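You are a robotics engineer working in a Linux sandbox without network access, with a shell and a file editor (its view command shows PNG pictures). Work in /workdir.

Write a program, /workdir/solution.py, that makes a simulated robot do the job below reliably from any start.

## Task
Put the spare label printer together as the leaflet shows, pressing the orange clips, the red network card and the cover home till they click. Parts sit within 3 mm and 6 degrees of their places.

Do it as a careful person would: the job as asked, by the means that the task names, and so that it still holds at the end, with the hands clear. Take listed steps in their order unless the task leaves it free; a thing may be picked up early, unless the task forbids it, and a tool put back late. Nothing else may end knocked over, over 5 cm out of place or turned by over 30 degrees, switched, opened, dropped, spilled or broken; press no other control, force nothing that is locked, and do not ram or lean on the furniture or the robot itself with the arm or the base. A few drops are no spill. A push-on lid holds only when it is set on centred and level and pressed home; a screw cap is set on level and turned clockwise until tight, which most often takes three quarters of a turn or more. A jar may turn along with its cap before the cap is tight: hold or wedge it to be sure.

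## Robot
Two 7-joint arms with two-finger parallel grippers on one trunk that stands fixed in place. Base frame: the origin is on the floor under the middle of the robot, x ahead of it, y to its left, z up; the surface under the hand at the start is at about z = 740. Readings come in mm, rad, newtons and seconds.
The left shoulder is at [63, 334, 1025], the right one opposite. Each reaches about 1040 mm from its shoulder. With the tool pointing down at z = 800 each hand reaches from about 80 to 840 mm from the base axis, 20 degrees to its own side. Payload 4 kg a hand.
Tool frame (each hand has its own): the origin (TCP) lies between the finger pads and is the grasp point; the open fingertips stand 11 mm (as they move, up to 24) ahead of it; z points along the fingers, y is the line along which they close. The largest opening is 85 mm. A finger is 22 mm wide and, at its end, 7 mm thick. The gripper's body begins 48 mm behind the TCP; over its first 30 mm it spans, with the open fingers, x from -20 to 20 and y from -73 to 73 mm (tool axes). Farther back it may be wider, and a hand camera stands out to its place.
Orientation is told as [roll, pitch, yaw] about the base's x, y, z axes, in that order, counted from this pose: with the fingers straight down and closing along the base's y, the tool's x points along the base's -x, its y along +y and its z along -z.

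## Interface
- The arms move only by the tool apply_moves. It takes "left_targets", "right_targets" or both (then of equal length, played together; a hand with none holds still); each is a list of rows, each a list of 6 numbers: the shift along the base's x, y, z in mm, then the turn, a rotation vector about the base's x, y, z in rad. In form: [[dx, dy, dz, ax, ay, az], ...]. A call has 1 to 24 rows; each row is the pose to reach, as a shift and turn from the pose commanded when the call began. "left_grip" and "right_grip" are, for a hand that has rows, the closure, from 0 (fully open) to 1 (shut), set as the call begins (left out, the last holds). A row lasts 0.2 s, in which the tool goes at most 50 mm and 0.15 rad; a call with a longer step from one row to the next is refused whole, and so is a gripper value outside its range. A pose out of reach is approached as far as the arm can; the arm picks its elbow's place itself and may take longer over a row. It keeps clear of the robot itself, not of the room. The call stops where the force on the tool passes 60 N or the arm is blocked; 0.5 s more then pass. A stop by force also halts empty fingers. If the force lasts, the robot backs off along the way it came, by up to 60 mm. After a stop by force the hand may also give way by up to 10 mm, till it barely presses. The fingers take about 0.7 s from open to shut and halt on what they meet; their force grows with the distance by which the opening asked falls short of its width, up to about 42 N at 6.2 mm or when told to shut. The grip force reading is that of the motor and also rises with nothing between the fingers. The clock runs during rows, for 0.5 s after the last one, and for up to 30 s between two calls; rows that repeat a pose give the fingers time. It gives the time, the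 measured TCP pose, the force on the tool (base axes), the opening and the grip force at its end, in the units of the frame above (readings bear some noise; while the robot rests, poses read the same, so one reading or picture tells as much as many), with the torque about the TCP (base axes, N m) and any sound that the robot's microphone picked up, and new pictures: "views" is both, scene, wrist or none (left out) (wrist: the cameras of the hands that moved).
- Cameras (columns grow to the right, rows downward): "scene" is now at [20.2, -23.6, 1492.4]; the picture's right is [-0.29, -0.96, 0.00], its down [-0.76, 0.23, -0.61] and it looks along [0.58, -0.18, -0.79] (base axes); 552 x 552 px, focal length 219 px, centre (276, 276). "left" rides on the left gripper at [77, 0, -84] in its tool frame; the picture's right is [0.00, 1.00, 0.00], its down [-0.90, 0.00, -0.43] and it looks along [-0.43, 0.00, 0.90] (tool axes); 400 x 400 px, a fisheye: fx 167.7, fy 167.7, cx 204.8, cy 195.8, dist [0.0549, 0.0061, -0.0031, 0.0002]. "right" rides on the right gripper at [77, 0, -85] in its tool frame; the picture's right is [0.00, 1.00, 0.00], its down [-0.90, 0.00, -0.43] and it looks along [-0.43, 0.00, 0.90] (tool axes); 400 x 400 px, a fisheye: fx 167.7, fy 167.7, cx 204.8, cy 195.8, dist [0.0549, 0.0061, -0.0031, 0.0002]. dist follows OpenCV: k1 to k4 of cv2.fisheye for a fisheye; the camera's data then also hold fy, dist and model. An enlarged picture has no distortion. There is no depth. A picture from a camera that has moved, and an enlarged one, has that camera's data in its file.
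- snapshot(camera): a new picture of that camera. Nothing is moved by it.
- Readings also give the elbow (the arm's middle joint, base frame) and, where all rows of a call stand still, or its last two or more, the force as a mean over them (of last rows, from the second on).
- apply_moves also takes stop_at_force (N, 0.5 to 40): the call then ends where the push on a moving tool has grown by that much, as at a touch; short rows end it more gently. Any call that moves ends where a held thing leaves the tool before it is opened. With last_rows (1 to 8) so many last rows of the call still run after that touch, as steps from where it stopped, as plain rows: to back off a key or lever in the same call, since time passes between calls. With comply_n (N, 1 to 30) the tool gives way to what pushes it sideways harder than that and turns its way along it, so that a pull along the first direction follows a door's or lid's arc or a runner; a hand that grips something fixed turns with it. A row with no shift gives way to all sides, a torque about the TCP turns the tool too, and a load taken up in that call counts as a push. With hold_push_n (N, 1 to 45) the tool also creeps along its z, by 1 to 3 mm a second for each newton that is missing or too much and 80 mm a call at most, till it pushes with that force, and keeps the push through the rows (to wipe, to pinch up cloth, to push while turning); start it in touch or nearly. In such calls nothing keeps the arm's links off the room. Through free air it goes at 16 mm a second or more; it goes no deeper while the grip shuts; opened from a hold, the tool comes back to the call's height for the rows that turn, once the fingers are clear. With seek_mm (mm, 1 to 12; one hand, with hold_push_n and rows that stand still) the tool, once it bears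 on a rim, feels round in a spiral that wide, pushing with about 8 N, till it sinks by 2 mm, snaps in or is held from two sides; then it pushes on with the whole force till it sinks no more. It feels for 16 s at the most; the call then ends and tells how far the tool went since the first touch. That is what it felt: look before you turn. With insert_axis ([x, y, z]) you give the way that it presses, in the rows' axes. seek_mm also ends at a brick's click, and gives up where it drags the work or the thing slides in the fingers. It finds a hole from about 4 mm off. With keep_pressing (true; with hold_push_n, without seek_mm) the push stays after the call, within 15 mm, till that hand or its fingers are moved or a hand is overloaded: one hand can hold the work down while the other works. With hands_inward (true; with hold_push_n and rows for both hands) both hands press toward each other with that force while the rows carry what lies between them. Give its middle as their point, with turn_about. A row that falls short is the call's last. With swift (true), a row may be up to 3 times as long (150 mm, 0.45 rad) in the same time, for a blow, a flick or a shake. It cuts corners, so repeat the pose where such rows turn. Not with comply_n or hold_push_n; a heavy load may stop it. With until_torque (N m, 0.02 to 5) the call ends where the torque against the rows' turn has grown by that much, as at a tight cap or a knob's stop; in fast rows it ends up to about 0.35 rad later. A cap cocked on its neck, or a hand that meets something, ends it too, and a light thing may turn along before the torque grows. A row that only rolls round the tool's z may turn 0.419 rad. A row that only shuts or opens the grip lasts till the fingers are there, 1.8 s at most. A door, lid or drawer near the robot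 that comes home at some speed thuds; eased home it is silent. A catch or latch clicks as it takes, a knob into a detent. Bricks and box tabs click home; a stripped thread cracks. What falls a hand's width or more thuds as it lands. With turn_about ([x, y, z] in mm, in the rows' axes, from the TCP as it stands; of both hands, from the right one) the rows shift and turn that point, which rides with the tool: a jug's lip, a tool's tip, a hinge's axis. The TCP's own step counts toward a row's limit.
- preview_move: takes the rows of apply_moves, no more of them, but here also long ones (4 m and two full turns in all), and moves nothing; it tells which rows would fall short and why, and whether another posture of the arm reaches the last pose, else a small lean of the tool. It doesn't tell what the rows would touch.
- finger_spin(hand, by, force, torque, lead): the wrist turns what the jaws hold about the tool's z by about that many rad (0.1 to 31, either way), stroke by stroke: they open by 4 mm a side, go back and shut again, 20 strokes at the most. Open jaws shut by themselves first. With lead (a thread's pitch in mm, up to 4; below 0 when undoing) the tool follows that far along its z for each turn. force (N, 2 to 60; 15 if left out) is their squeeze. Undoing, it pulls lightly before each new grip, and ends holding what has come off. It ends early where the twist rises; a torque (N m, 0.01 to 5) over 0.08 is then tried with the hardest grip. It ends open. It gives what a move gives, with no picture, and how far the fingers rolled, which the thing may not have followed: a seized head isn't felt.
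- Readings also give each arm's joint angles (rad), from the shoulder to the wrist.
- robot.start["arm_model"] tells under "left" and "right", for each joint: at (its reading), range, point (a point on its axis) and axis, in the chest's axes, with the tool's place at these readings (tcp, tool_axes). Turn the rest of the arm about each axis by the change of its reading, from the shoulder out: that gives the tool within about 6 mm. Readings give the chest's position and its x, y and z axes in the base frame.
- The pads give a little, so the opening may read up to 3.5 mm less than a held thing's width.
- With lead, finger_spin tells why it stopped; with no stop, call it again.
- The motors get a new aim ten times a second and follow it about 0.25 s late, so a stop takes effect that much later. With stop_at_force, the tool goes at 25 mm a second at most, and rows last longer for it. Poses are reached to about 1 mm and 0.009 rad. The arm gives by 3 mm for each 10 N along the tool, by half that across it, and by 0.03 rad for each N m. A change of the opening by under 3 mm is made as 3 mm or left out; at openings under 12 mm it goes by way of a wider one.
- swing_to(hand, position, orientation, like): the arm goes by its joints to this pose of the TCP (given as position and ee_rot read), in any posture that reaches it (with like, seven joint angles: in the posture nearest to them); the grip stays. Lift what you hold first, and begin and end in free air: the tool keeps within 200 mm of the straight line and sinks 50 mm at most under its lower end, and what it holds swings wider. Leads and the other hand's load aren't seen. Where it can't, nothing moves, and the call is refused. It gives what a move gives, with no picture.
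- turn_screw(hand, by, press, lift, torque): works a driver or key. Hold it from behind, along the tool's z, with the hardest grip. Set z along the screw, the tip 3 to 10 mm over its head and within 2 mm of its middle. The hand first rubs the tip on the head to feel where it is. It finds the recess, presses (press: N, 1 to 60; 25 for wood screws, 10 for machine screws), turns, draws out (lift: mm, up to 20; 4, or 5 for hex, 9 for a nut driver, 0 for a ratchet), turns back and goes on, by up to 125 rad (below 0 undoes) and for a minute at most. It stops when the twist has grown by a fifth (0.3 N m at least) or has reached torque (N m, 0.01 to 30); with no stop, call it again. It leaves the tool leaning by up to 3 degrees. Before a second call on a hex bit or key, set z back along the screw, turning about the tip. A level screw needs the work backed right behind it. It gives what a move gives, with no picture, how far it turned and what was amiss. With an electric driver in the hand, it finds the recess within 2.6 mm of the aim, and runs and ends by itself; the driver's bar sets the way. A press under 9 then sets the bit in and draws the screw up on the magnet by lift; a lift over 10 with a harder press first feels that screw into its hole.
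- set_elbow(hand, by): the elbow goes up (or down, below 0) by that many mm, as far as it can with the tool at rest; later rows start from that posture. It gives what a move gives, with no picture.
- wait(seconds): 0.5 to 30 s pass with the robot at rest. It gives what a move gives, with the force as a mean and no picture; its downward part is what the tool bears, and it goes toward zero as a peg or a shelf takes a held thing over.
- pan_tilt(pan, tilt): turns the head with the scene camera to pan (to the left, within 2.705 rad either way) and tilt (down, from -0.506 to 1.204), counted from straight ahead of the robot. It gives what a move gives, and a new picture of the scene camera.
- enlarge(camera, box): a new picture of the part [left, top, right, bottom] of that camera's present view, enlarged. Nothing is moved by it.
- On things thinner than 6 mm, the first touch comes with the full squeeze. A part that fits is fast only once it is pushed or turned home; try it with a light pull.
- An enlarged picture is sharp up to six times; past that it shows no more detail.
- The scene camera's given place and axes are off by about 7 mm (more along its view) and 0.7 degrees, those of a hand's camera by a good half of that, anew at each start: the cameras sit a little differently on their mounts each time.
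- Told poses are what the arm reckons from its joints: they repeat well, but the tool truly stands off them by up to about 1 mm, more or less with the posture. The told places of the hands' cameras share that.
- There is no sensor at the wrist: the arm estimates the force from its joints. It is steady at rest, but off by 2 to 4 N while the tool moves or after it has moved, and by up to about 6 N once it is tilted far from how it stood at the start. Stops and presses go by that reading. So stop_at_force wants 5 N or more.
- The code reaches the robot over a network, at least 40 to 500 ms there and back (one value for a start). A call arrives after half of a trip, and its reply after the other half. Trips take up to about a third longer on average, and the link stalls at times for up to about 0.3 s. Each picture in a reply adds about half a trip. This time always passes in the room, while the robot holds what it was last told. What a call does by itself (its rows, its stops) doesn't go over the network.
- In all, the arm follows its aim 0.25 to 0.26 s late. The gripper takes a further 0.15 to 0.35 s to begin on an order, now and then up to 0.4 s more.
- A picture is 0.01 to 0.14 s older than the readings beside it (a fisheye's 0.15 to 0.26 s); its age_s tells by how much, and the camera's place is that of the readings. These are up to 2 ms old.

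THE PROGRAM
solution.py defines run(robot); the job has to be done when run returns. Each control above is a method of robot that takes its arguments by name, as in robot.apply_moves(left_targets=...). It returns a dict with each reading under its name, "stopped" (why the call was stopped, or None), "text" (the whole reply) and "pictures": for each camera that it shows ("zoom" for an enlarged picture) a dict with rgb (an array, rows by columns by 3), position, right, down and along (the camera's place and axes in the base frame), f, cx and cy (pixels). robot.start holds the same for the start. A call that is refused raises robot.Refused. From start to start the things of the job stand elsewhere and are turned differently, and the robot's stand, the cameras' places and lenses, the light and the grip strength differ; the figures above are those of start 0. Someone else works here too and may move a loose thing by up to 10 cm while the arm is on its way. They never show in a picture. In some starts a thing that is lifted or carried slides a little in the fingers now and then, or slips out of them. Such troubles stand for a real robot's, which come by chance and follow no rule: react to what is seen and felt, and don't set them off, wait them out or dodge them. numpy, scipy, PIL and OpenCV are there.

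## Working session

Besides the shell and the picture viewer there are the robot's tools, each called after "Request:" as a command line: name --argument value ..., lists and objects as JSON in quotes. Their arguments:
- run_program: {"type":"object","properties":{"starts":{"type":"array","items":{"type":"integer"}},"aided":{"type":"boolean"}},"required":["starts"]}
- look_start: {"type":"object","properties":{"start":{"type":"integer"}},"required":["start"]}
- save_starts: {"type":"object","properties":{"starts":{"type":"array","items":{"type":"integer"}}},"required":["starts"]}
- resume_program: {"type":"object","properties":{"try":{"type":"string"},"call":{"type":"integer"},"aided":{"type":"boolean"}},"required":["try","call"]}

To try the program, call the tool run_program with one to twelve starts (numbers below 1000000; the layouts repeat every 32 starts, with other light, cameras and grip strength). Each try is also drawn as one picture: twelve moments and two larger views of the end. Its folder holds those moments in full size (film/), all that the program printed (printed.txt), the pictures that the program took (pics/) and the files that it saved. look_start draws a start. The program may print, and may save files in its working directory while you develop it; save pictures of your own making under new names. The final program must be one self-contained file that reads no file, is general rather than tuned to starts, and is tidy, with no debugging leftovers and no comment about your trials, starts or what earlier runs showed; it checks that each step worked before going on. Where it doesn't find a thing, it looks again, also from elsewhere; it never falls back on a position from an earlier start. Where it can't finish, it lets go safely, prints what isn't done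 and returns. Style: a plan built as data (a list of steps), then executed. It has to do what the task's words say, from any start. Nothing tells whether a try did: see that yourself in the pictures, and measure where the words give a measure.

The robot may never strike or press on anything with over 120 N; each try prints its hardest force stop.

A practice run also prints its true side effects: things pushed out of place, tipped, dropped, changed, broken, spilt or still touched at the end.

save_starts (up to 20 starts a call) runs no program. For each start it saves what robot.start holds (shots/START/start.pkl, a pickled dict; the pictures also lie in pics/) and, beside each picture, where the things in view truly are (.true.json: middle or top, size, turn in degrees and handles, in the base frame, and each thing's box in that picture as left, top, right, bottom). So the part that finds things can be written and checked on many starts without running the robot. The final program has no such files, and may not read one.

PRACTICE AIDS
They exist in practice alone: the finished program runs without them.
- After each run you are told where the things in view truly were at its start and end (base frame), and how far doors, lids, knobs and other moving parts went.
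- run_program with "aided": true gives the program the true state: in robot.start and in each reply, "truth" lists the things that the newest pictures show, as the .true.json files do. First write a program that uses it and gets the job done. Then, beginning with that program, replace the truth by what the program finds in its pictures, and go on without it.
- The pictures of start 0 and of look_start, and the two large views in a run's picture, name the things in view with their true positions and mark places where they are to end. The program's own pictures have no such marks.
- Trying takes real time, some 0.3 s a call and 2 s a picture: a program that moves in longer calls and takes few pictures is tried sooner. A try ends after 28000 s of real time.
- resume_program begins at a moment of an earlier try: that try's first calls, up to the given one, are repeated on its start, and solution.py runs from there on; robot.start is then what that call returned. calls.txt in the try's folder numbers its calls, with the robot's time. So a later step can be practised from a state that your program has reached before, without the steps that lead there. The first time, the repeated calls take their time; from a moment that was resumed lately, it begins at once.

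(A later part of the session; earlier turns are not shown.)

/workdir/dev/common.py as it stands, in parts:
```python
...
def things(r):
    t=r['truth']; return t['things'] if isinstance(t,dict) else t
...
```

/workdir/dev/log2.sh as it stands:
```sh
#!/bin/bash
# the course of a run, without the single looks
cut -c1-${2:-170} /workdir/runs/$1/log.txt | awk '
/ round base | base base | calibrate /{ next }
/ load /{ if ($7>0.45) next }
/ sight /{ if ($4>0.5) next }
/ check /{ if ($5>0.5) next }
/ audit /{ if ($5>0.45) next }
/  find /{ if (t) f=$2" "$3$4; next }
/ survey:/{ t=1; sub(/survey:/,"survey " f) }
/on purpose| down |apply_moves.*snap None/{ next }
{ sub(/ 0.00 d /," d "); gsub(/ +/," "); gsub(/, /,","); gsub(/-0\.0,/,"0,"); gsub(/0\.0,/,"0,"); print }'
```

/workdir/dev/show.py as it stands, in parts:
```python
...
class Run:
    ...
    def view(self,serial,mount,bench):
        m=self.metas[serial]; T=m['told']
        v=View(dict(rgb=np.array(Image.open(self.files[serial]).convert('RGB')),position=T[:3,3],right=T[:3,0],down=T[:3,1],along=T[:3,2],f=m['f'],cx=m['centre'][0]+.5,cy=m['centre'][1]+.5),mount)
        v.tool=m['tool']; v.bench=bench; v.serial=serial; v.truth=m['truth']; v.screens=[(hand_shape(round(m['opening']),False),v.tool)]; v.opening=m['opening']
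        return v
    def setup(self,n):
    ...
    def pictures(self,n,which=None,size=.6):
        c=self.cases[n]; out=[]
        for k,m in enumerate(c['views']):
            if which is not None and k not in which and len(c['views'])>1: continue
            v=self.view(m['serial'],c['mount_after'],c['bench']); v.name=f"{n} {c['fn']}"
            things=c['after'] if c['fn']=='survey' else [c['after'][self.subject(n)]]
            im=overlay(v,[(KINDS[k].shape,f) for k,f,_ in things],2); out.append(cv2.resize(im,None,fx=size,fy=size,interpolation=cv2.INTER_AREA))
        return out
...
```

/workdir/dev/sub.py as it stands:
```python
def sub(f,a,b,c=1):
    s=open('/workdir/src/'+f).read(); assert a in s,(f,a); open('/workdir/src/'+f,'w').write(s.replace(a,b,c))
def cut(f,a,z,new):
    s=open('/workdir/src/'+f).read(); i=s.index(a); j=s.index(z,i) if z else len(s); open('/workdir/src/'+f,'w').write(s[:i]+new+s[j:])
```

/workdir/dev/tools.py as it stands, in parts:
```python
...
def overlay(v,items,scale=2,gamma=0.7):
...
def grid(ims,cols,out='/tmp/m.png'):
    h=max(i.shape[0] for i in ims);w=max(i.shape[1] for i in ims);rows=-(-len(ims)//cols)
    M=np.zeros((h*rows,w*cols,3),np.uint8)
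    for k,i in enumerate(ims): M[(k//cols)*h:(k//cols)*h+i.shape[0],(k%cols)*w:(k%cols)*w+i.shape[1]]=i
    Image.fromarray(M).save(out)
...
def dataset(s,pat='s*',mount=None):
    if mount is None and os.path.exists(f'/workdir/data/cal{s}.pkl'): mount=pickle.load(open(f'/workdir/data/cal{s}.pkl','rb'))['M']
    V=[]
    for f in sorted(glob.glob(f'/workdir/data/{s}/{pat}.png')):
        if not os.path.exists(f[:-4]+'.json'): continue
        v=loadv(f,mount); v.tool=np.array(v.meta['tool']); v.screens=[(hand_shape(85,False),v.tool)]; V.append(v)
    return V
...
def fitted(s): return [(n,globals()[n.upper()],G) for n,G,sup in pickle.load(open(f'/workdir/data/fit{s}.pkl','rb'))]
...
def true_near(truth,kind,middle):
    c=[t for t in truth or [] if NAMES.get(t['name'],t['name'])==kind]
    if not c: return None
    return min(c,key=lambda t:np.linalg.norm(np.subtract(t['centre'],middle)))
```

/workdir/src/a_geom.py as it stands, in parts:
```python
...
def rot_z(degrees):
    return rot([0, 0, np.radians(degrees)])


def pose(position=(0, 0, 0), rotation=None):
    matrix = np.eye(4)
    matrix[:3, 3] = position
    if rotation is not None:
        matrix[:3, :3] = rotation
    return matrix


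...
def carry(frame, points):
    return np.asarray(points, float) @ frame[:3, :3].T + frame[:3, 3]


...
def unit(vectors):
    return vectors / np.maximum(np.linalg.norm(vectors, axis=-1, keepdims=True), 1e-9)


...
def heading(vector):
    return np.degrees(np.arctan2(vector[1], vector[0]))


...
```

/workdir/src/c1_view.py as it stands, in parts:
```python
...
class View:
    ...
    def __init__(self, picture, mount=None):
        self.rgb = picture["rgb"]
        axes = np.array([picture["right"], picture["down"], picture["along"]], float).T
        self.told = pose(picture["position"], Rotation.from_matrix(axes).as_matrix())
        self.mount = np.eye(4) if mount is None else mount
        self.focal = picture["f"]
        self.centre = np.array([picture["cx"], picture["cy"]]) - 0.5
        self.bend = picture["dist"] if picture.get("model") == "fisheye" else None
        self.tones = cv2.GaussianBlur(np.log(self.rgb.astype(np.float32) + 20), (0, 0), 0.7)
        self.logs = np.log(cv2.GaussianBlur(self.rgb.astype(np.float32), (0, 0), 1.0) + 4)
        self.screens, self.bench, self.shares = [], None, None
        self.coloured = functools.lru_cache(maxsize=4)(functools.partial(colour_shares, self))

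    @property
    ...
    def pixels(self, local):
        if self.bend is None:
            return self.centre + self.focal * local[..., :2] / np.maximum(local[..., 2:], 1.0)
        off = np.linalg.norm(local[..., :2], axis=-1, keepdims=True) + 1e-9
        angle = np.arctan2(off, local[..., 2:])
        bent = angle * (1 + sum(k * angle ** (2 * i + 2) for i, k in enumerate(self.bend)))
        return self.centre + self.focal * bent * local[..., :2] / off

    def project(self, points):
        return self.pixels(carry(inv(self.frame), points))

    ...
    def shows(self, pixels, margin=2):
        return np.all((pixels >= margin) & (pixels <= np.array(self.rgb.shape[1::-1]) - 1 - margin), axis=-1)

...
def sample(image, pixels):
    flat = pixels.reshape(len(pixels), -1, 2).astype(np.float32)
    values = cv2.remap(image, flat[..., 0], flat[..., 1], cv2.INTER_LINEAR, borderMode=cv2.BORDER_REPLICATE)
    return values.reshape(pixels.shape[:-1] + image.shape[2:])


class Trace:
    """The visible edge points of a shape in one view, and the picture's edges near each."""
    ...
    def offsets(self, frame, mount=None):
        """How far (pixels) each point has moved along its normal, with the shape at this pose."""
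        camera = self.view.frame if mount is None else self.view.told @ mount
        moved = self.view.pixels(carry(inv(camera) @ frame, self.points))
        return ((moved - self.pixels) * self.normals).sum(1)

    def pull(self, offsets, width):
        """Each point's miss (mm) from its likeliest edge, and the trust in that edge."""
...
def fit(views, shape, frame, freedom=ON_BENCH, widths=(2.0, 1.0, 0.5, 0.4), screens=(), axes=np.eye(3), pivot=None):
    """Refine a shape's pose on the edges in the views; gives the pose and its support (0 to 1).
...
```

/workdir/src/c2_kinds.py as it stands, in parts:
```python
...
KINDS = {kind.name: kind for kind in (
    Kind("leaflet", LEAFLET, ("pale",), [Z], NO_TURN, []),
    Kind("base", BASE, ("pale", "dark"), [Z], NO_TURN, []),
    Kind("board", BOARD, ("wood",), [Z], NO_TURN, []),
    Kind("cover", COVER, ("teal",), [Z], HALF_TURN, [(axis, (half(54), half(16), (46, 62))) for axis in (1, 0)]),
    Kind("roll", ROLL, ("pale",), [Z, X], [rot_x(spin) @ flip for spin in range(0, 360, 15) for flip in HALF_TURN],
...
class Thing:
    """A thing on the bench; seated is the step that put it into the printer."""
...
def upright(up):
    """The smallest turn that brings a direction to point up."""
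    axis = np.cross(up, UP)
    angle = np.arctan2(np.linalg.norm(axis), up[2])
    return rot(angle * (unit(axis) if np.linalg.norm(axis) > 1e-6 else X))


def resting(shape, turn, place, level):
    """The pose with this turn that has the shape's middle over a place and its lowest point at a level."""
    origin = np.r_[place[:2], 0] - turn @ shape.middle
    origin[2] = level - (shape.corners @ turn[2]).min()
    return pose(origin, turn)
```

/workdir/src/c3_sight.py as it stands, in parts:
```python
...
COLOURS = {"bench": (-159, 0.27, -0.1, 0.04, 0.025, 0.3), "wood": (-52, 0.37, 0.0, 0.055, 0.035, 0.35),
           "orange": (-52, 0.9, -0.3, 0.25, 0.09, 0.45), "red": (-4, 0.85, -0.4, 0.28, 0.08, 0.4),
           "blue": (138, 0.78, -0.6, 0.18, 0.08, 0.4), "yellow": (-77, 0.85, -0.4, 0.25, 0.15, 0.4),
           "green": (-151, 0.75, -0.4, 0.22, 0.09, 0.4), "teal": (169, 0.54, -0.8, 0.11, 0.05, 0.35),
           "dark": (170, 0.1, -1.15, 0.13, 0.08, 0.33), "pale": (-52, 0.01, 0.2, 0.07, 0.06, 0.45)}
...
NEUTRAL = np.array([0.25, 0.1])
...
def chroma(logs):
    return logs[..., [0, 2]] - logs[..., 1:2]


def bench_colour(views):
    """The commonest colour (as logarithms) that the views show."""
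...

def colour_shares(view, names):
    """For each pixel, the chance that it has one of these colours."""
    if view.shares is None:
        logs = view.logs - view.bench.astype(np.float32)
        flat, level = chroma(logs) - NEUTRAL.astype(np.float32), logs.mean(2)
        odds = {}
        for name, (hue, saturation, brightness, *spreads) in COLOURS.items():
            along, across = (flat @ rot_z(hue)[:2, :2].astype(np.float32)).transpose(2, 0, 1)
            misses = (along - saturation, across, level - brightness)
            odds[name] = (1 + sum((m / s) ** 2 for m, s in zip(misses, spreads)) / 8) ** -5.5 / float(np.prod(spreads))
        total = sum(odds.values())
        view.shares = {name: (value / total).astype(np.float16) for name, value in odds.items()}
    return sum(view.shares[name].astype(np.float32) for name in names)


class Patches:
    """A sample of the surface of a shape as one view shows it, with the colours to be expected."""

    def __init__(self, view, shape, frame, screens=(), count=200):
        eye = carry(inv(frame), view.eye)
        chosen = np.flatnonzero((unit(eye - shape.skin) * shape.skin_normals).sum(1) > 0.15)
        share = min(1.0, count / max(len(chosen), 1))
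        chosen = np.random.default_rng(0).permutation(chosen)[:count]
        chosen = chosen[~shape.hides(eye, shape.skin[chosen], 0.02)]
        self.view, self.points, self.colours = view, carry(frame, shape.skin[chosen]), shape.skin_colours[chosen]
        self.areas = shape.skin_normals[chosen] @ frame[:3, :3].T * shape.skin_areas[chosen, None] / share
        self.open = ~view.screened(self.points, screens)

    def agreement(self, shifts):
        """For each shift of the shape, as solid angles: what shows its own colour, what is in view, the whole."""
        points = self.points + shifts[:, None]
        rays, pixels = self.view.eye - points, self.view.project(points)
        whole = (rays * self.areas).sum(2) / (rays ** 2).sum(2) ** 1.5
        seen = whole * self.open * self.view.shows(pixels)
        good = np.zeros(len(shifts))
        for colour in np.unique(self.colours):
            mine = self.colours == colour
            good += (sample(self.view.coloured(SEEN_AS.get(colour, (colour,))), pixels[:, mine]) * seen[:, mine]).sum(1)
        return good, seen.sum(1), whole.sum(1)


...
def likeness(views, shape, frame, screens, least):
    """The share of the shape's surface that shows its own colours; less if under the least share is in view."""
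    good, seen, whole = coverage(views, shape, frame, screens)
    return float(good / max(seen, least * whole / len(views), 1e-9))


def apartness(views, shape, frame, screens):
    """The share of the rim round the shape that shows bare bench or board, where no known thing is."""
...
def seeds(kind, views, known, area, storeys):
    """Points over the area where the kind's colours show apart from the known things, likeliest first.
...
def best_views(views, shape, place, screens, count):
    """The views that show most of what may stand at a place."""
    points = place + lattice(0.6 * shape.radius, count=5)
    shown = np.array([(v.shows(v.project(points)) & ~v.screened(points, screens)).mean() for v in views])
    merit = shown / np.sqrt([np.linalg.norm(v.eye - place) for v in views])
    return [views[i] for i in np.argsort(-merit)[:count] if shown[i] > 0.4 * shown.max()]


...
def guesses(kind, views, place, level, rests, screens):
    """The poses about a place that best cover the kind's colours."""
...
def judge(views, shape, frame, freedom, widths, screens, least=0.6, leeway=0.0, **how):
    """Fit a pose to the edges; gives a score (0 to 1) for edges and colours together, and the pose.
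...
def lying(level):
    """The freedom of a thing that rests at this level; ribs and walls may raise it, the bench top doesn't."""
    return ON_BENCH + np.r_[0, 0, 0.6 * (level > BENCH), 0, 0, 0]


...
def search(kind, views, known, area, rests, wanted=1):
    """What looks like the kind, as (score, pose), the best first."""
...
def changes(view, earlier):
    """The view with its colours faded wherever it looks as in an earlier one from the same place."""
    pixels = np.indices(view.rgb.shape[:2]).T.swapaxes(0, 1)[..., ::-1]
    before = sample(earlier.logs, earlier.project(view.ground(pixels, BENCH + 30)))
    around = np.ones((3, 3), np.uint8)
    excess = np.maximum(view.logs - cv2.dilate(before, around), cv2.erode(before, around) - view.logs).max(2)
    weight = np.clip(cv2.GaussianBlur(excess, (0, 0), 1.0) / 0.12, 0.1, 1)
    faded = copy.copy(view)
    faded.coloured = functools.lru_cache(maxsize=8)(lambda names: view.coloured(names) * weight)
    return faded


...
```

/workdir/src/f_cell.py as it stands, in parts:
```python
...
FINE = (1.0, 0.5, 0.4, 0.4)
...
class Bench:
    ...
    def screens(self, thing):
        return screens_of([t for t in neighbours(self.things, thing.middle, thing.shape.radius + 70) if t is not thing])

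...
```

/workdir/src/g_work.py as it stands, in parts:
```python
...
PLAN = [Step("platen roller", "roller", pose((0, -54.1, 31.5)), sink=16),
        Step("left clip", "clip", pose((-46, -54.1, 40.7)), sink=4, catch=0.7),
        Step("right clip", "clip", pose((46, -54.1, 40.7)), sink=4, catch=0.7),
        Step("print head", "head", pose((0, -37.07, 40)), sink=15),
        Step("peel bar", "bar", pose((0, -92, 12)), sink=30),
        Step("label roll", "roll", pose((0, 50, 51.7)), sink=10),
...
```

```bash
cd /workdir; dev/log2.sh 021_start9 | cut -c1-150 | head -150
```

```text
 1 survey [] 14 23430
platen roller direct right 4.0 16.0 (34,26)
 DROP platen roller 175 mm short
 5 survey roller [0.46,0.16,[('roller',[554,-161,774],[0.29,0,0.96])] 14 21032
platen roller direct right 3.0 16.0 (34,26)
 12 in roller d [0.3,0.4,-0.7] a [0,-0.4,0.2]
left clip direct right 2.7 20.0 (38,30)
 DROP left clip 75 mm short
 17 survey clip [0.41,0.34,[('clip',[462,-574,748],[0,0,1.0]),('clip',[502,-280,760],[1.0,0,0.09])] 14 21652
left clip direct right 2.3 20.0 (38,30)
 24 in clip d [-0.1,-0.3,0.5] a [-0.2,0,0.2]
 24 pressed snap clip d [-0.3,-0.6,-0.5] a [-0.4,0.1,0.2]
right clip: the clip can't be taken where it lies
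 26 survey clip [0.03,0.02,[] 13 21463
right clip: no clip is in view
 27 survey clip [0.05,0.04,[] 13 21411
right clip: no clip is in view
 28 survey clip [0.05,0.05,[] 13 21167
right clip: no clip is in view
 29 survey clip [0.11,0.07,[] 13 21690
right clip: no clip is in view
 30 survey clip [0.08,0.06,[] 13 21849
right clip: no clip is in view
 31 survey clip [0.13,0.11,[] 13 21159
right clip: no clip is in view
 32 survey clip [0.15,0.12,[] 13 21031
right clip: no clip is in view
 33 survey clip [0.05,0.04,[] 13 21717
right clip: no clip is in view
 34 survey clip [0.09,0.06,[] 13 21613
right clip: no clip is in view
GAVE UP right clip
 35 survey clip [0.05,0.02,[] 13 21609
print head direct right 2.7 16.0 (34,26)
 DROP print head 182 mm short
 39 survey clip [0.08,0.05,[('head',[478,-153,751],[0,0,1.0])] 13 20888
print head direct right 2.7 16.0 (34,26)
 46 in head d [-0.2,0,0.3] a [0,0,0.1]
peel bar direct right 2.0 10.0 (28,20)
 DROP peel bar 46 mm short
 51 survey bar [0.2,0.1,[] 12 21360
peel bar: no bar is in view
 52 survey bar [0.21,0.15,[] 12 20631
peel bar: no bar is in view
 53 survey bar [0.22,0.12,[] 12 21511
peel bar: no bar is in view
 54 survey bar [0.24,0.08,[] 12 21691
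peel bar: no bar is in view
 55 survey bar [0.21,0.12,[] 12 21923
peel bar: no bar is in view
 56 survey bar [0.17,0.16,[] 12 20766
peel bar: no bar is in view
 57 survey bar [0.18,0.16,[] 12 21797
peel bar: no bar is in view
 58 survey bar [0.21,0.16,[] 12 21667
peel bar: no bar is in view
 59 survey bar [0.23,0.16,[] 12 22181
peel bar: no bar is in view
GAVE UP peel bar
 60 survey bar [0.22,0.14,[] 12 21277
label roll direct right 2.1 52.0 (70,62)
 DROP label roll 106 mm short
 64 survey bar [0.21,0.13,[] 11 21876
label roll: no roll is in view
 65 survey bar [0.23,0.12,[] 11 21691
label roll: no roll is in view
 66 survey bar [0.2,0.15,[] 11 21917
label roll: no roll is in view
 67 survey bar [0.25,0.11,[] 11 21712
label roll: no roll is in view
 68 survey bar [0.24,0.12,[] 11 21762
label roll: no roll is in view
 69 survey bar [0.21,0.12,[] 11 21713
label roll: no roll is in view
 70 survey bar [0.19,0.16,[] 11 21883
label roll: no roll is in view
 71 survey bar [0.21,0.12,[] 11 22133
label roll: no roll is in view
 72 survey bar [0.2,0.14,[] 11 21822
label roll: no roll is in view
GAVE UP label roll
 73 survey bar [0.2,0.15,[] 11 21491
left guide direct right 2.0 6.0 (24,16)
 ! apply_moves 4823.4 None stopped in row 3 (right hand): the held thing left the tool; the commanded pose is now the measured one
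left guide: the guide slipped out of the fingers
 76 survey bar [0.18,0.16,[('guide',[890,-25,767],[0,0,1.0]),('guide',[371,118,767],[0,0,1.0])] 11 21846
left guide direct right 2.0 6.0 (24,16)
 DROP left guide 312 mm short
 ! apply_moves 4989.0 thud None
 80 survey bar [0.22,0.13,[('guide',[480,-102,748],[1.0,0,0.0]),('guide',[889,-25,767],[0,0,1.0])] 11 21335
left guide via right 25.9 60.0 (78,70)
left guide via right 14.8 60.0 (78,70)
 ! apply_moves 5195.7 None stopped in row 13 (right hand): the held thing left the tool; the commanded pose is now the measured one
left guide: the guide slipped out of the fingers
 88 survey bar [0.21,0.1,[('guide',[890,-25,767],[0,0,1.0]),('guide',[332,32,767],[0,0,1.0])] 11 21688
left guide direct right 5.6 60.0 (78,65)
left guide: the guide met something on its way in
 94 survey bar [0.22,0.16,[('guide',[411,-10,767],[0,0,1.0]),('guide',[890,-25,767],[0,0,1.0])] 11 22444
left guide direct right 2.0 6.0 (24,16)
left guide: the guide met something on its way in
 100 survey bar [0.22,0.22,[('guide',[411,-10,767],[0,0,1.0]),('guide',[890,-25,767],[0,0,1.0])] 11 22536
left guide direct right 2.0 6.0 (24,16)
left guide: the guide met something on its way in
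 106 survey bar [0.24,0.23,[('guide',[410,-10,767],[0,0,1.0]),('guide',[890,-25,767],[0,0,1.0])] 11 22534
left guide direct right 2.0 6.0 (24,16)
left guide: the guide met something on its way in
 112 survey bar [0.18,0.17,[('guide',[411,-11,767],[0,0,1.0]),('guide',[890,-25,767],[0,0,1.0])] 11 21917
left guide direct right 2.0 6.0 (24,16)
left guide: the guide met something on its way in
 118 survey bar [0.24,0.21,[('guide',[890,-25,767],[0,0,1.0]),('guide',[411,-11,767],[0,0,1.0])] 11 22677
left guide direct right 2.0 6.0 (24,16)
left guide: the guide met something on its way in
GAVE UP left guide
 124 survey bar [0.19,0.18,[] 11 22817
right guide direct right 2.0 6.0 (24,16)
 DROP right guide 10 mm short
 128 survey bar [0.19,0.15,[('guide',[890,-25,767],[0.02,-0.01,1.0])] 10 21788
right guide via right 7.2 60.0 (72,70)
right guide direct right 2.0 6.0 (24,16)
 139 in guide d [0.4,0.1,8.4] a [0.4,0.1,0.0]
 143 in guide d [-0.7,0.1,7.9] a [-0.3,0,0.2]
 ! apply_moves 6780.8 None stopped in row 12 (right hand): it sank and bears again,or is held from two sides; the commanded pose is now the measured o
 143 seek guide d [0.6,-0.7,-0.0] a [-0.4,0,0.1]
network card via right 22.1 52.0 (70,62)
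network card via right 8.5 36.0 (54,46)
network card direct right 2.1 36.0 (54,46)
 DROP network card 33 mm short
 156 survey bar [0.22,0.07,[('card',[629,-235,796],[-0.05,0.02,1.0])] 11 22424
network card direct right 2.2 36.0 (54,46)
 157 sight card 0.32 d [0.2,-0.3,-0.2] a [0,0,0.2]
network card: the card is not where it was
```

```bash
cd /workdir; dmesg 2>/dev/null | tail -3; ls runs/021_start8; tail -3 runs/021_start8/calls.txt | cut -c1-200; grep -H -B3 "left the tool" runs/*/log.txt | cut -c1-120 | grep -v "^--" | sed 's/runs.//; s/log.txt//' | grep -v " sight " | tail -40
```

```text
calls.txt
cases.pkl
film
film.png
log.txt
pics
printed.txt
solution.py
1173 2005.0 s wait
1174 2005.2 s enlarge
1175 2005.4 s enlarge
020_start1/-   28 load 0.55 0.58 0.63 head 0.55 d [-0.0, 0.3, 0.0] a [0.0, 0.2, 0.0]
020_start1/:      ! apply_moves 404.9 None stopped in row 8 (right hand): the held thing left the tool; the 
020_start1/-   32 load 0.50 0.53 0.56 head 0.50 d [0.1, 0.0, 0.0] a [0.0, 0.1, 0.3]
020_start1/:      ! apply_moves 533.8 None stopped in row 4 (right hand): the held thing left the tool; the 
020_start1/-   76 load 0.52 0.57 0.77 card 0.77 d [-1.3, 0.0, 1.6] a [-0.0, 1.8, 0.2]
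020_start1/:      ! apply_moves 1106.0 None stopped in row 5 (right hand): the held thing left the tool; the
020_start1/-  100 load 0.74 0.75 0.79 battery 0.74 d [-0.1, 0.3, -0.0] a [0.0, -0.9, 0.1]
020_start1/:      ! apply_moves 1487.1 None stopped in row 17 (right hand): the held thing left the tool; th
020_start4/-   64 load 0.75 0.79 0.82 guide 0.75 d [0.2, -0.3, -0.0] a [-0.0, -0.7, 0.1]
020_start4/:      ! apply_moves 916.6 thud stopped in row 11 (right hand): the held thing left the tool; the
021_start9/-left guide direct right 2.0 6.0 (24, 16)
021_start9/:      ! apply_moves 4823.4 None stopped in row 3 (right hand): the held thing left the tool; the
021_start9/-   87 load 0.62 0.71 0.81 guide 0.71 d [0.2, 0.4, 0.2] a [0.0, 0.7, 0.0]
021_start9/:      ! apply_moves 5195.7 None stopped in row 13 (right hand): the held thing left the tool; th
```

```bash
cd /workdir; export OMP_NUM_THREADS=1; cat > /tmp/t5.py <<'EOF'
__name__='x'; exec(open('/workdir/dev/show.py').read())
ims=[]
for a in sys.argv[1:]:
    name,n,*w=a.split('.'); r=Run(name); c=r.cases[int(n)]
    for k in w:
        m=c['views'][int(k)]; v=r.view(m['serial'],c['mount_after'],c['bench']); im=(255*(v.rgb/255.)**.7).astype(np.uint8); cv2.putText(im,a,(3,12),0,0.4,(255,255,0)); ims.append(im)
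grid(ims,4)
EOF
python3 /tmp/t5.py 021_start8.68.28.29.30.31 021_start9.26.28.29.30.31 021_start9.64.28.29.30.31 021_start9.156.28.29.30.31
```

```text
(no output)
```

View /tmp/m.png

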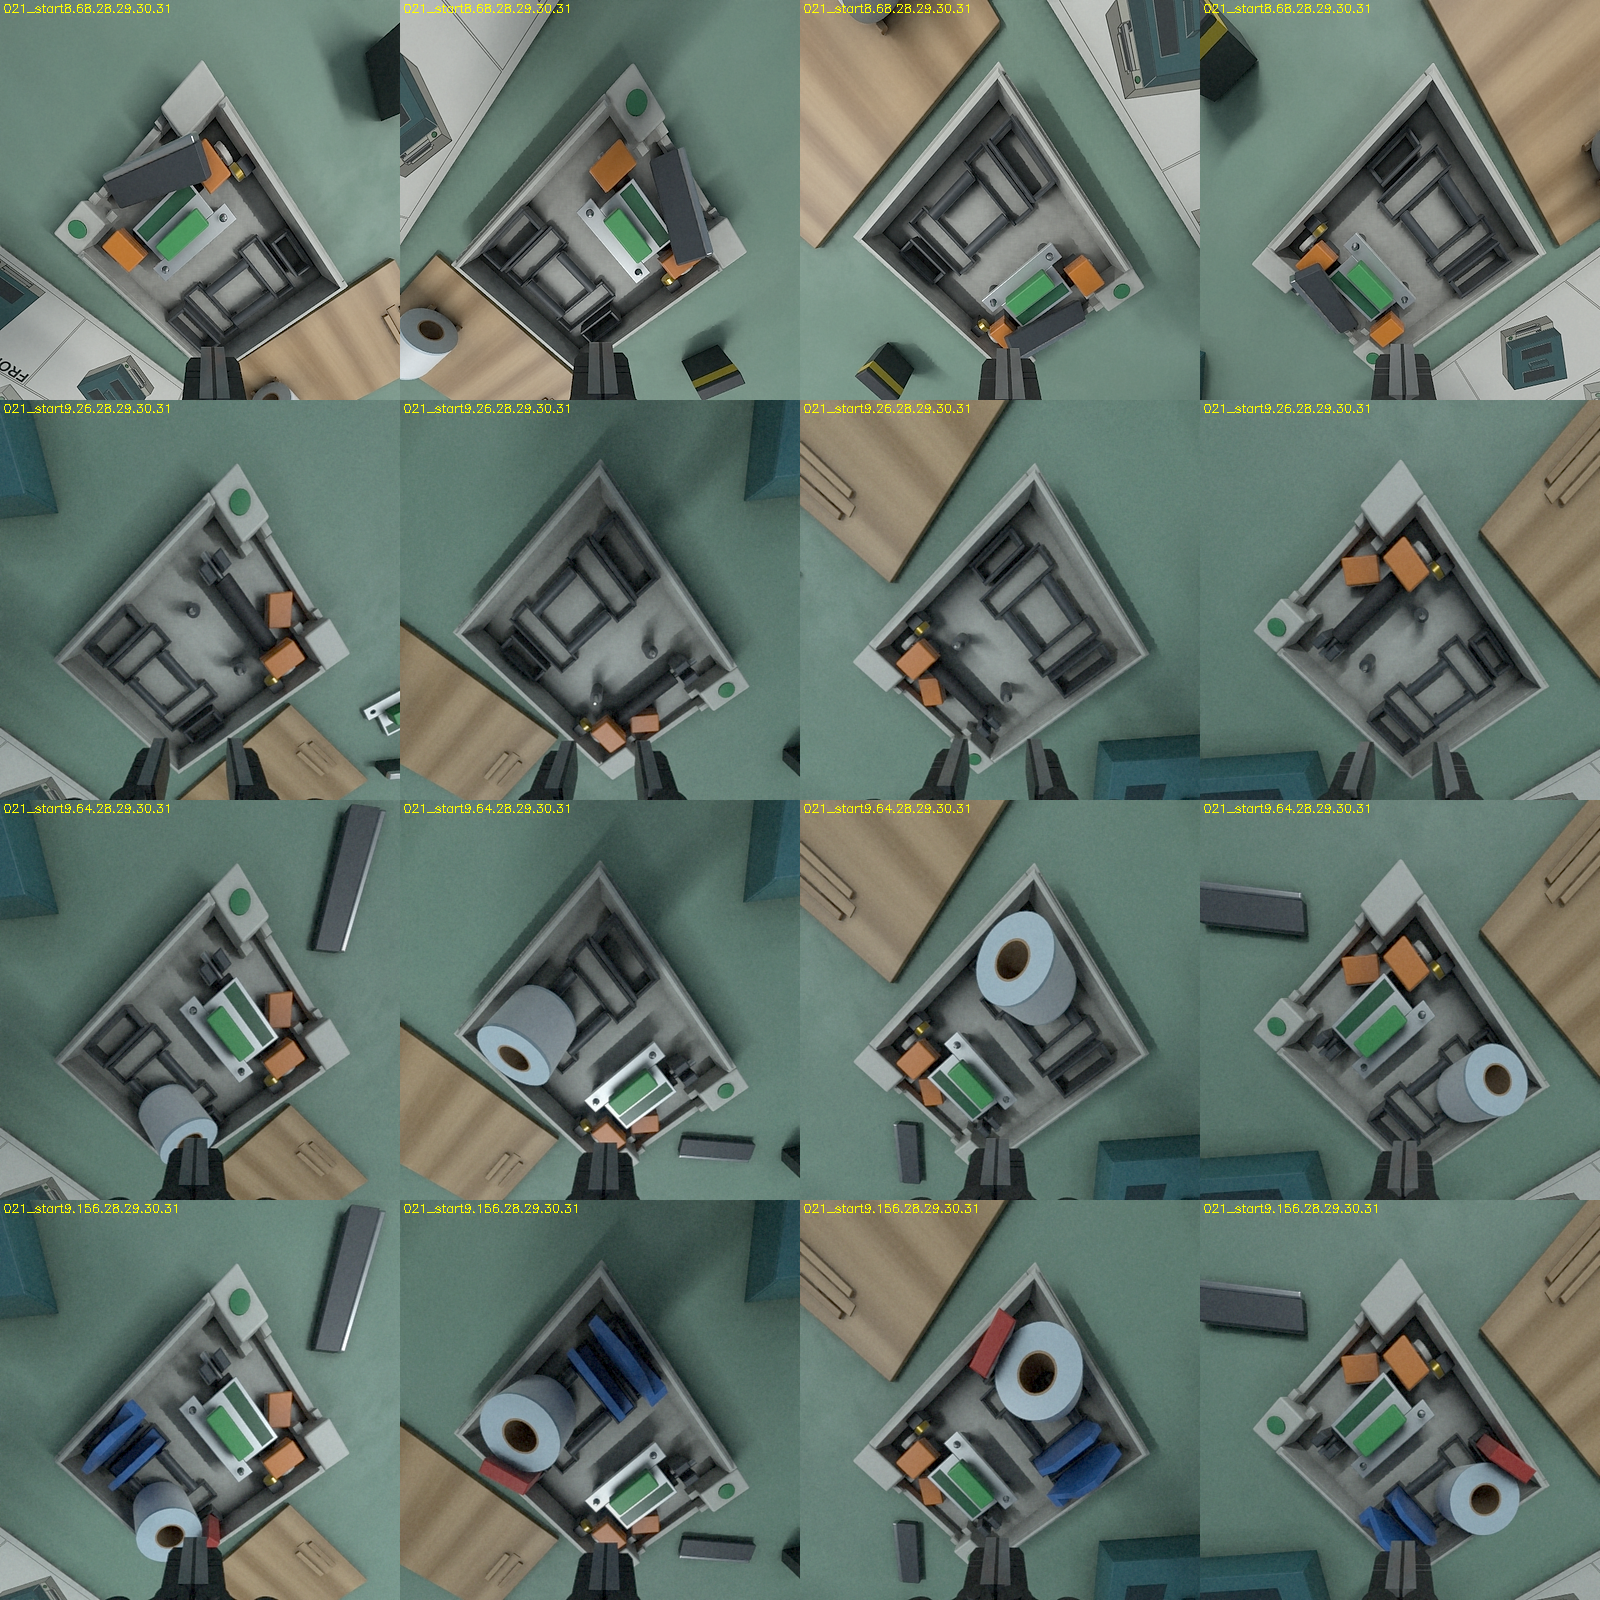

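```bash
cd /workdir; export OMP_NUM_THREADS=1; cat > /tmp/ed.py <<'EOF'
exec(open('/workdir/dev/sub.py').read())
sub('c1_view.py','''        self.screens, self.bench, self.shares = [], None, None
        self.coloured = functools.lru_cache(maxsize=4)(functools.partial(colour_shares, self))
''','''        self.screens, self.bench, self.shares, self.weight, self.sums = [], None, None, 1.0, {}

    def coloured(self, names):
        """For each pixel, the chance that it has one of these colours."""
        if names not in self.sums:
            self.shares = self.shares or colour_shares(self.logs - self.bench.astype(np.float32))
            self.sums = dict(list(self.sums.items())[-3:])
            self.sums[names] = self.weight * sum(self.shares[name].astype(np.float32) for name in names)
        return self.sums[names]
''')
cut('c3_sight.py','def colour_shares','class Patches','''def colour_shares(logs):
    """For each colour, the chance that each pixel has it; the logarithms are counted from the bench's."""
    flat, level = chroma(logs) - NEUTRAL.astype(np.float32), logs.mean(2)
    odds = {}
    for name, (hue, saturation, brightness, *spreads) in COLOURS.items():
        along, across = (flat @ rot_z(hue)[:2, :2].astype(np.float32)).transpose(2, 0, 1)
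        misses = (along - saturation, across, level - brightness)
        odds[name] = (1 + sum((m / s) ** 2 for m, s in zip(misses, spreads)) / 8) ** -5.5 / float(np.prod(spreads))
    total = sum(odds.values())
    return {name: (value / total).astype(np.float16) for name, value in odds.items()}


''')
sub('c3_sight.py','''    weight = np.clip(cv2.GaussianBlur(excess, (0, 0), 1.0) / 0.12, 0.1, 1)
    faded = copy.copy(view)
    faded.coloured = functools.lru_cache(maxsize=8)(lambda names: view.coloured(names) * weight)
''','''    faded = copy.copy(view)
    faded.weight, faded.sums = np.clip(cv2.GaussianBlur(excess, (0, 0), 1.0) / 0.12, 0.1, 1), {}
''')
EOF
python3 /tmp/ed.py; cat > dev/sv.py <<'EOF'
__name__='x'; exec(open('/workdir/dev/show.py').read())
def survey_case(a):
    """bench as the survey left it, its views, and the earlier round views"""
    name,n=a.split('.')[:2]; r=Run(name); c=r.cases[int(n)]; b,args=r.setup(int(n))
    V=[r.view(m['serial'],c['mount_after'],c['bench']) for m in c['views']]
    earlier=b.round_views; b.round_views=V[-4:]; b.area=c['area']; b.clutter=c['clutter']; b.things=[]
    for k,f,s in c['after']:
        t=Thing(KINDS[k],f); t.seated=next((p for p in PLAN if p.label==s),s); b.things.append(t)
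        if k=='base': b.base=t
    truth=[t for v in V for t in v.truth or []]
    return b,V,earlier,truth,r
def parts(V,kind,f,scr):
    f2,sup=fit(V,kind.shape,f,(.3,)*6,FINE,scr)
    return f'sup {sup:.2f} like {likeness(V,kind.shape,f,scr,0.6):.2f} apart {apartness(V,kind.shape,f,scr):.2f}'
EOF
cat > /tmp/t6.py <<'EOF'
exec(open('/workdir/dev/sv.py').read())
b,V,earlier,truth,r=survey_case('021_start9.51'); k=KINDS['bar']
t=true_near(truth,'bar',[0,0,0]); print(t)
print([np.round(p) for p in seeds(k,V,b.things,b.area,[[6,18,34]])[:12]])
found=search(k,V,b.things,b.area,k.rests,1)
ims=[]
for s,f in found[:3]:
    scr=b.screens(Thing(k,f)); W=best_views(V,k.shape,carry(f,k.shape.middle),scr,4)
    print(round(s,2),np.round(carry(f,k.shape.middle)),np.round(f[2,:3],2),parts(W,k,f,scr))
p=np.array(t['centre'],float); scr=b.screens(Thing(k,pose(p))); W=best_views(V,k.shape,p,scr,4)
for f in guesses(k,W,p[:2],740,k.rests,scr):
    s,f=judge(W,k.shape,f,lying(740),[2,1,.5,.4],scr); print(round(s,2),np.round(carry(f,k.shape.middle)),np.round(f[2,:3],2),round(heading(f[:3,0])),parts(W,k,f,scr))
    if not ims:
        for v in W:
            px=v.project(p).astype(int); im=overlay(v,[(k.shape,f)],3); x,y=np.clip(px*3-200,0,[im.shape[1]-400,im.shape[0]-400]); ims.append(im[y:y+400,x:x+400])
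grid(ims,4)
EOF
python3 /tmp/t6.py
```

```text
{'name': 'peel bar', 'centre': [407.0, -317.0, 745.0], 'size': [88.0, 10.0, 28.0], 'yaw': 43.0, 'tilt': 90, 'foot_top_z': [740.0, 750.0]}
[array([ 407., -322.,  746.]), array([200.,  80., 746.]), array([200., 131., 746.]), array([575., 170., 746.]), array([518., 170., 746.]), array([518., 230., 746.]), array([575., 230., 746.]), array([1007., -592.,  746.]), array([212., 203., 746.]), array([1007.,   86.,  746.]), array([ 200., -460.,  746.]), array([1010.,  -76.,  746.])]
0.2 [ 410. -321.  745.] [-0.  1.  0.] sup 0.44 like 0.52 apart 0.86
0.1 [188. 185. 745.] [-0.  1. -0.] sup 0.24 like 0.68 apart 0.41
0.07 [515. 207. 754.] [-0.  0.  1.] sup 0.20 like 0.37 apart 0.76
0.19 [ 422. -322.  754.] [ 0. -0.  1.] 44 sup 0.32 like 0.78 apart 0.61
0.07 [ 410. -326.  784.] [ 1.  0. -0.] 91 sup 0.12 like 0.56 apart 0.53
0.23 [ 410. -321.  745.] [-0.  1.  0.] -137 sup 0.44 like 0.52 apart 0.87
0.04 [ 391. -342.  784.] [ 1. -0.  0.] 7 sup 0.13 like 0.32 apart 0.62
0.09 [ 393. -337.  745.] [-0.  1.  0.] 51 sup 0.22 like 0.40 apart 0.74
```

View /tmp/m.png

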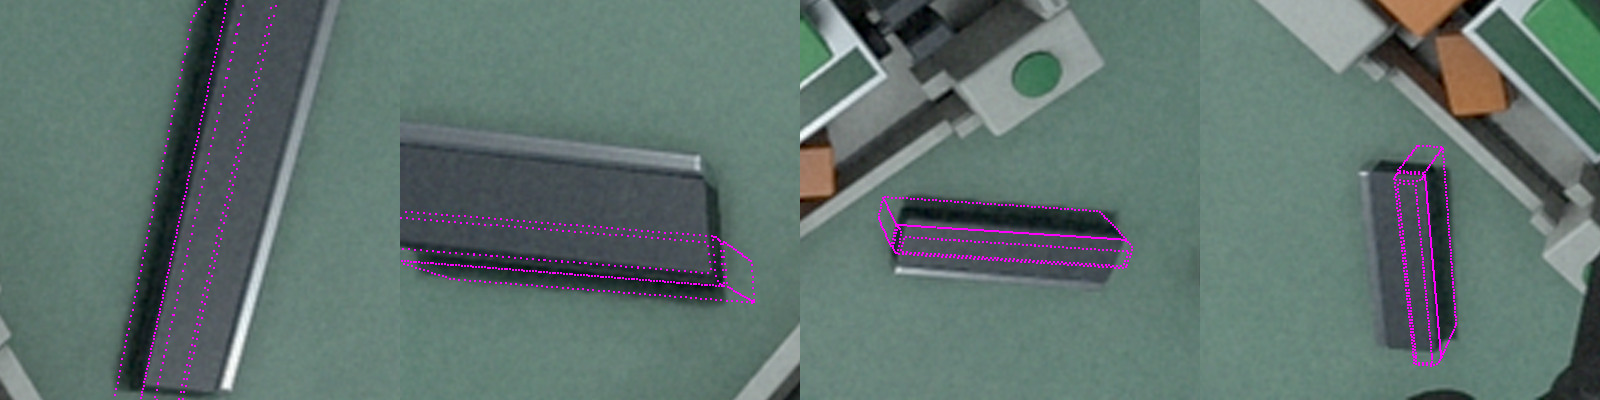

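```bash
cd /workdir; export OMP_NUM_THREADS=1; cat >> dev/sv.py <<'EOF'
def colour_stats(V,kind,f,scr):
    import collections; out=collections.defaultdict(list)
    for v in V:
        P=Patches(v,kind.shape,f,scr,800); px=v.project(P.points); ok=P.open&v.shows(px)
        if not ok.any(): continue
        logs=sample(v.logs,px[ok][None])[0]-v.bench; up=unit(P.areas[ok])[:,2]>0.7
        for c in np.unique(P.colours[ok]):
            for u in (True,False):
                m=(P.colours[ok]==c)&(up==u)
                if m.sum()>10: out[str(c),'top' if u else 'side'].append(np.r_[np.median(chroma(logs[m])-NEUTRAL,0),np.median(logs[m].mean(1))])
    return {k:(np.round(np.median(x,0),2).tolist(),np.round(np.array(x)[:,2].min(),2),np.round(np.array(x)[:,2].max(),2)) for k,x in out.items()}
EOF
cat > /tmp/t6.py <<'EOF'
exec(open('/workdir/dev/sv.py').read())
b,V,earlier,truth,r=survey_case('021_start9.51'); k=KINDS['bar']
p=np.array([407,-317,745.]); scr=b.screens(Thing(k,pose(p))); W=best_views(V,k.shape,p,scr,6)
for yaw in (43,223):
    s,f=judge(W,k.shape,resting(k.shape,rot_z(yaw)@upright(Y),p,740),lying(740),FINE,scr); print(yaw,round(s,2),np.round(carry(f,k.shape.middle)),parts(W,k,f,scr),colour_stats(W,k,f,scr))
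for s in range(0,16,2):
    V=dataset(s); c=bench_colour(V)
    for v in V: v.bench=c
    F=fitted(s)
    print(s,end=' ')
    for n,sh,G in F:
        if n in('battery','bar','roller'):
            st=colour_stats(V,KINDS[n],G,[(x,y) for m,x,y in F if y is not G and m!='board'])
            print(n,[(k[1],x[0],float(x[1]),float(x[2])) for k,x in st.items() if k[0]=='dark' and (n!='battery' or k[1]=='top')],end=' ')
    print()
EOF
python3 /tmp/t6.py | sed 's/np.float64//g; s/np.float32//g; s/, /,/g'
```

```text
43 0.14 [ 406. -317.  745.] sup 0.35 like 0.41 apart 0.91 {('dark','top'): ([-0.06,0.08,-0.42],(-0.62),(-0.16)),('dark','side'): ([-0.21,-0.04,-0.7],(-0.87),(-0.24)),('shine','side'): ([-0.2,0.06,-1.2],(-1.44),(-0.9)),('steel','top'): ([-0.06,0.08,-0.5],(-0.66),(-0.25)),('steel','side'): ([-0.09,0.08,-0.75],(-0.79),(-0.55))}
223 0.2 [ 407. -317.  745.] sup 0.46 like 0.45 apart 0.94 {('dark','top'): ([-0.06,0.08,-0.47],(-0.64),(-0.18)),('dark','side'): ([-0.23,0.04,-1.11],(-1.36),(-0.69)),('steel','top'): ([-0.07,0.0,0.06],(-0.05),(0.55)),('shine','side'): ([-0.21,-0.08,-0.23],(-0.23),(-0.23)),('steel','side'): ([-0.16,-0.04,-0.11],(-0.11),(-0.11))}
0 roller [('top',[-0.02,0.06,-0.81],-1.05,-0.59),('side',[0.08,-0.05,-1.06],-1.44,-0.78)] bar [('side',[-0.25,0.02,-1.1],-1.47,-0.6)] battery [('top',[-0.04,0.06,-0.58],-0.91,-0.53)] 
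2 roller [('top',[-0.0,0.06,-0.92],-1.19,-0.71),('side',[0.08,-0.05,-1.18],-1.57,-0.6)] bar [('side',[-0.24,-0.0,-0.97],-1.73,-0.8)] battery [('top',[-0.08,0.09,-1.04],-1.29,-0.91)] 
4 roller [('top',[0.0,0.05,-0.89],-1.35,-0.78),('side',[0.11,-0.11,-0.94],-1.53,-0.65)] bar [('side',[-0.24,-0.05,-1.02],-1.45,-0.71)] battery [('top',[-0.08,0.09,-0.94],-1.08,-0.49)] 
6 roller [('top',[-0.01,0.06,-0.89],-1.19,-0.67),('side',[0.11,-0.11,-1.07],-1.37,-0.62)] bar [('side',[-0.24,0.02,-1.08],-1.62,-0.59)] battery [('top',[-0.08,0.09,-0.86],-1.19,-0.4)] 
8 roller [('top',[-0.01,0.06,-0.84],-1.22,-0.76),('side',[0.1,-0.07,-1.19],-1.46,-0.72)] bar [('side',[-0.23,-0.03,-0.98],-1.27,-0.87)] battery [('top',[-0.04,0.07,-0.61],-1.11,-0.05)] 
10 roller [('top',[-0.0,0.05,-1.02],-1.34,-0.8),('side',[0.1,-0.1,-1.12],-1.45,-0.89)] bar [('side',[-0.23,0.0,-1.19],-1.52,-1.06)] battery [('top',[-0.07,0.09,-0.96],-1.33,-0.84)] 
12 roller [('top',[-0.01,0.05,-0.86],-1.22,-0.7),('side',[0.1,-0.09,-1.05],-1.3,-0.64)] bar [('side',[-0.27,-0.01,-1.24],-1.67,-0.82)] battery [('top',[-0.05,0.06,-0.68],-0.95,-0.09)] 
14 roller [('top',[-0.02,0.07,-0.94],-1.16,-0.75),('side',[0.09,-0.06,-1.1],-1.44,-0.88)] bar [('side',[-0.27,-0.02,-0.92],-1.52,-0.74)] battery [('top',[-0.04,0.07,-0.63],-1.19,-0.33)] 
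```

```bash
cd /workdir; export OMP_NUM_THREADS=1; cat >> dev/sv.py <<'EOF'
def trust_picture(v,shape,f,scr,size=400,zoom=None):
    """crop round the thing; edge points green where they found their edge, red where not"""
    px=v.project(carry(f,shape.corners)); lo,hi=px.min(0),px.max(0); mid=(lo+hi)/2; z=zoom or min(size/((hi-lo).max()+16),8)
    M=np.array([[z,0,size/2-z*mid[0]],[0,z,size/2-z*mid[1]]])
    im=cv2.warpAffine((255*(v.rgb/255.)**.65).astype(np.uint8),M,(size,size),flags=cv2.INTER_CUBIC)
    t=Trace(v,shape,f,1.0,scr)
    if len(t.points):
        _,w=t.pull(t.offsets(f),0.4)
        for p,x in zip(t.pixels@M[:,:2].T+M[:,2],w): cv2.circle(im,tuple(np.round(p).astype(int).tolist()),1,(int(255*(1-x)),int(255*x),0),-1)
    return im
EOF
cat > /tmp/t6.py <<'EOF'
exec(open('/workdir/dev/sv.py').read())
b,V,earlier,truth,r=survey_case('021_start9.51'); k=KINDS['bar']
p=np.array([407,-317,745.]); scr=b.screens(Thing(k,pose(p))); W=best_views(V,k.shape,p,scr,6)
s,f=judge(W,k.shape,resting(k.shape,rot_z(223)@upright(Y),p,740),lying(740),FINE,scr)
grid([trust_picture(v,k.shape,f,scr,500) for v in W],3)
EOF
python3 /tmp/t6.py
```

```text
(no output)
```

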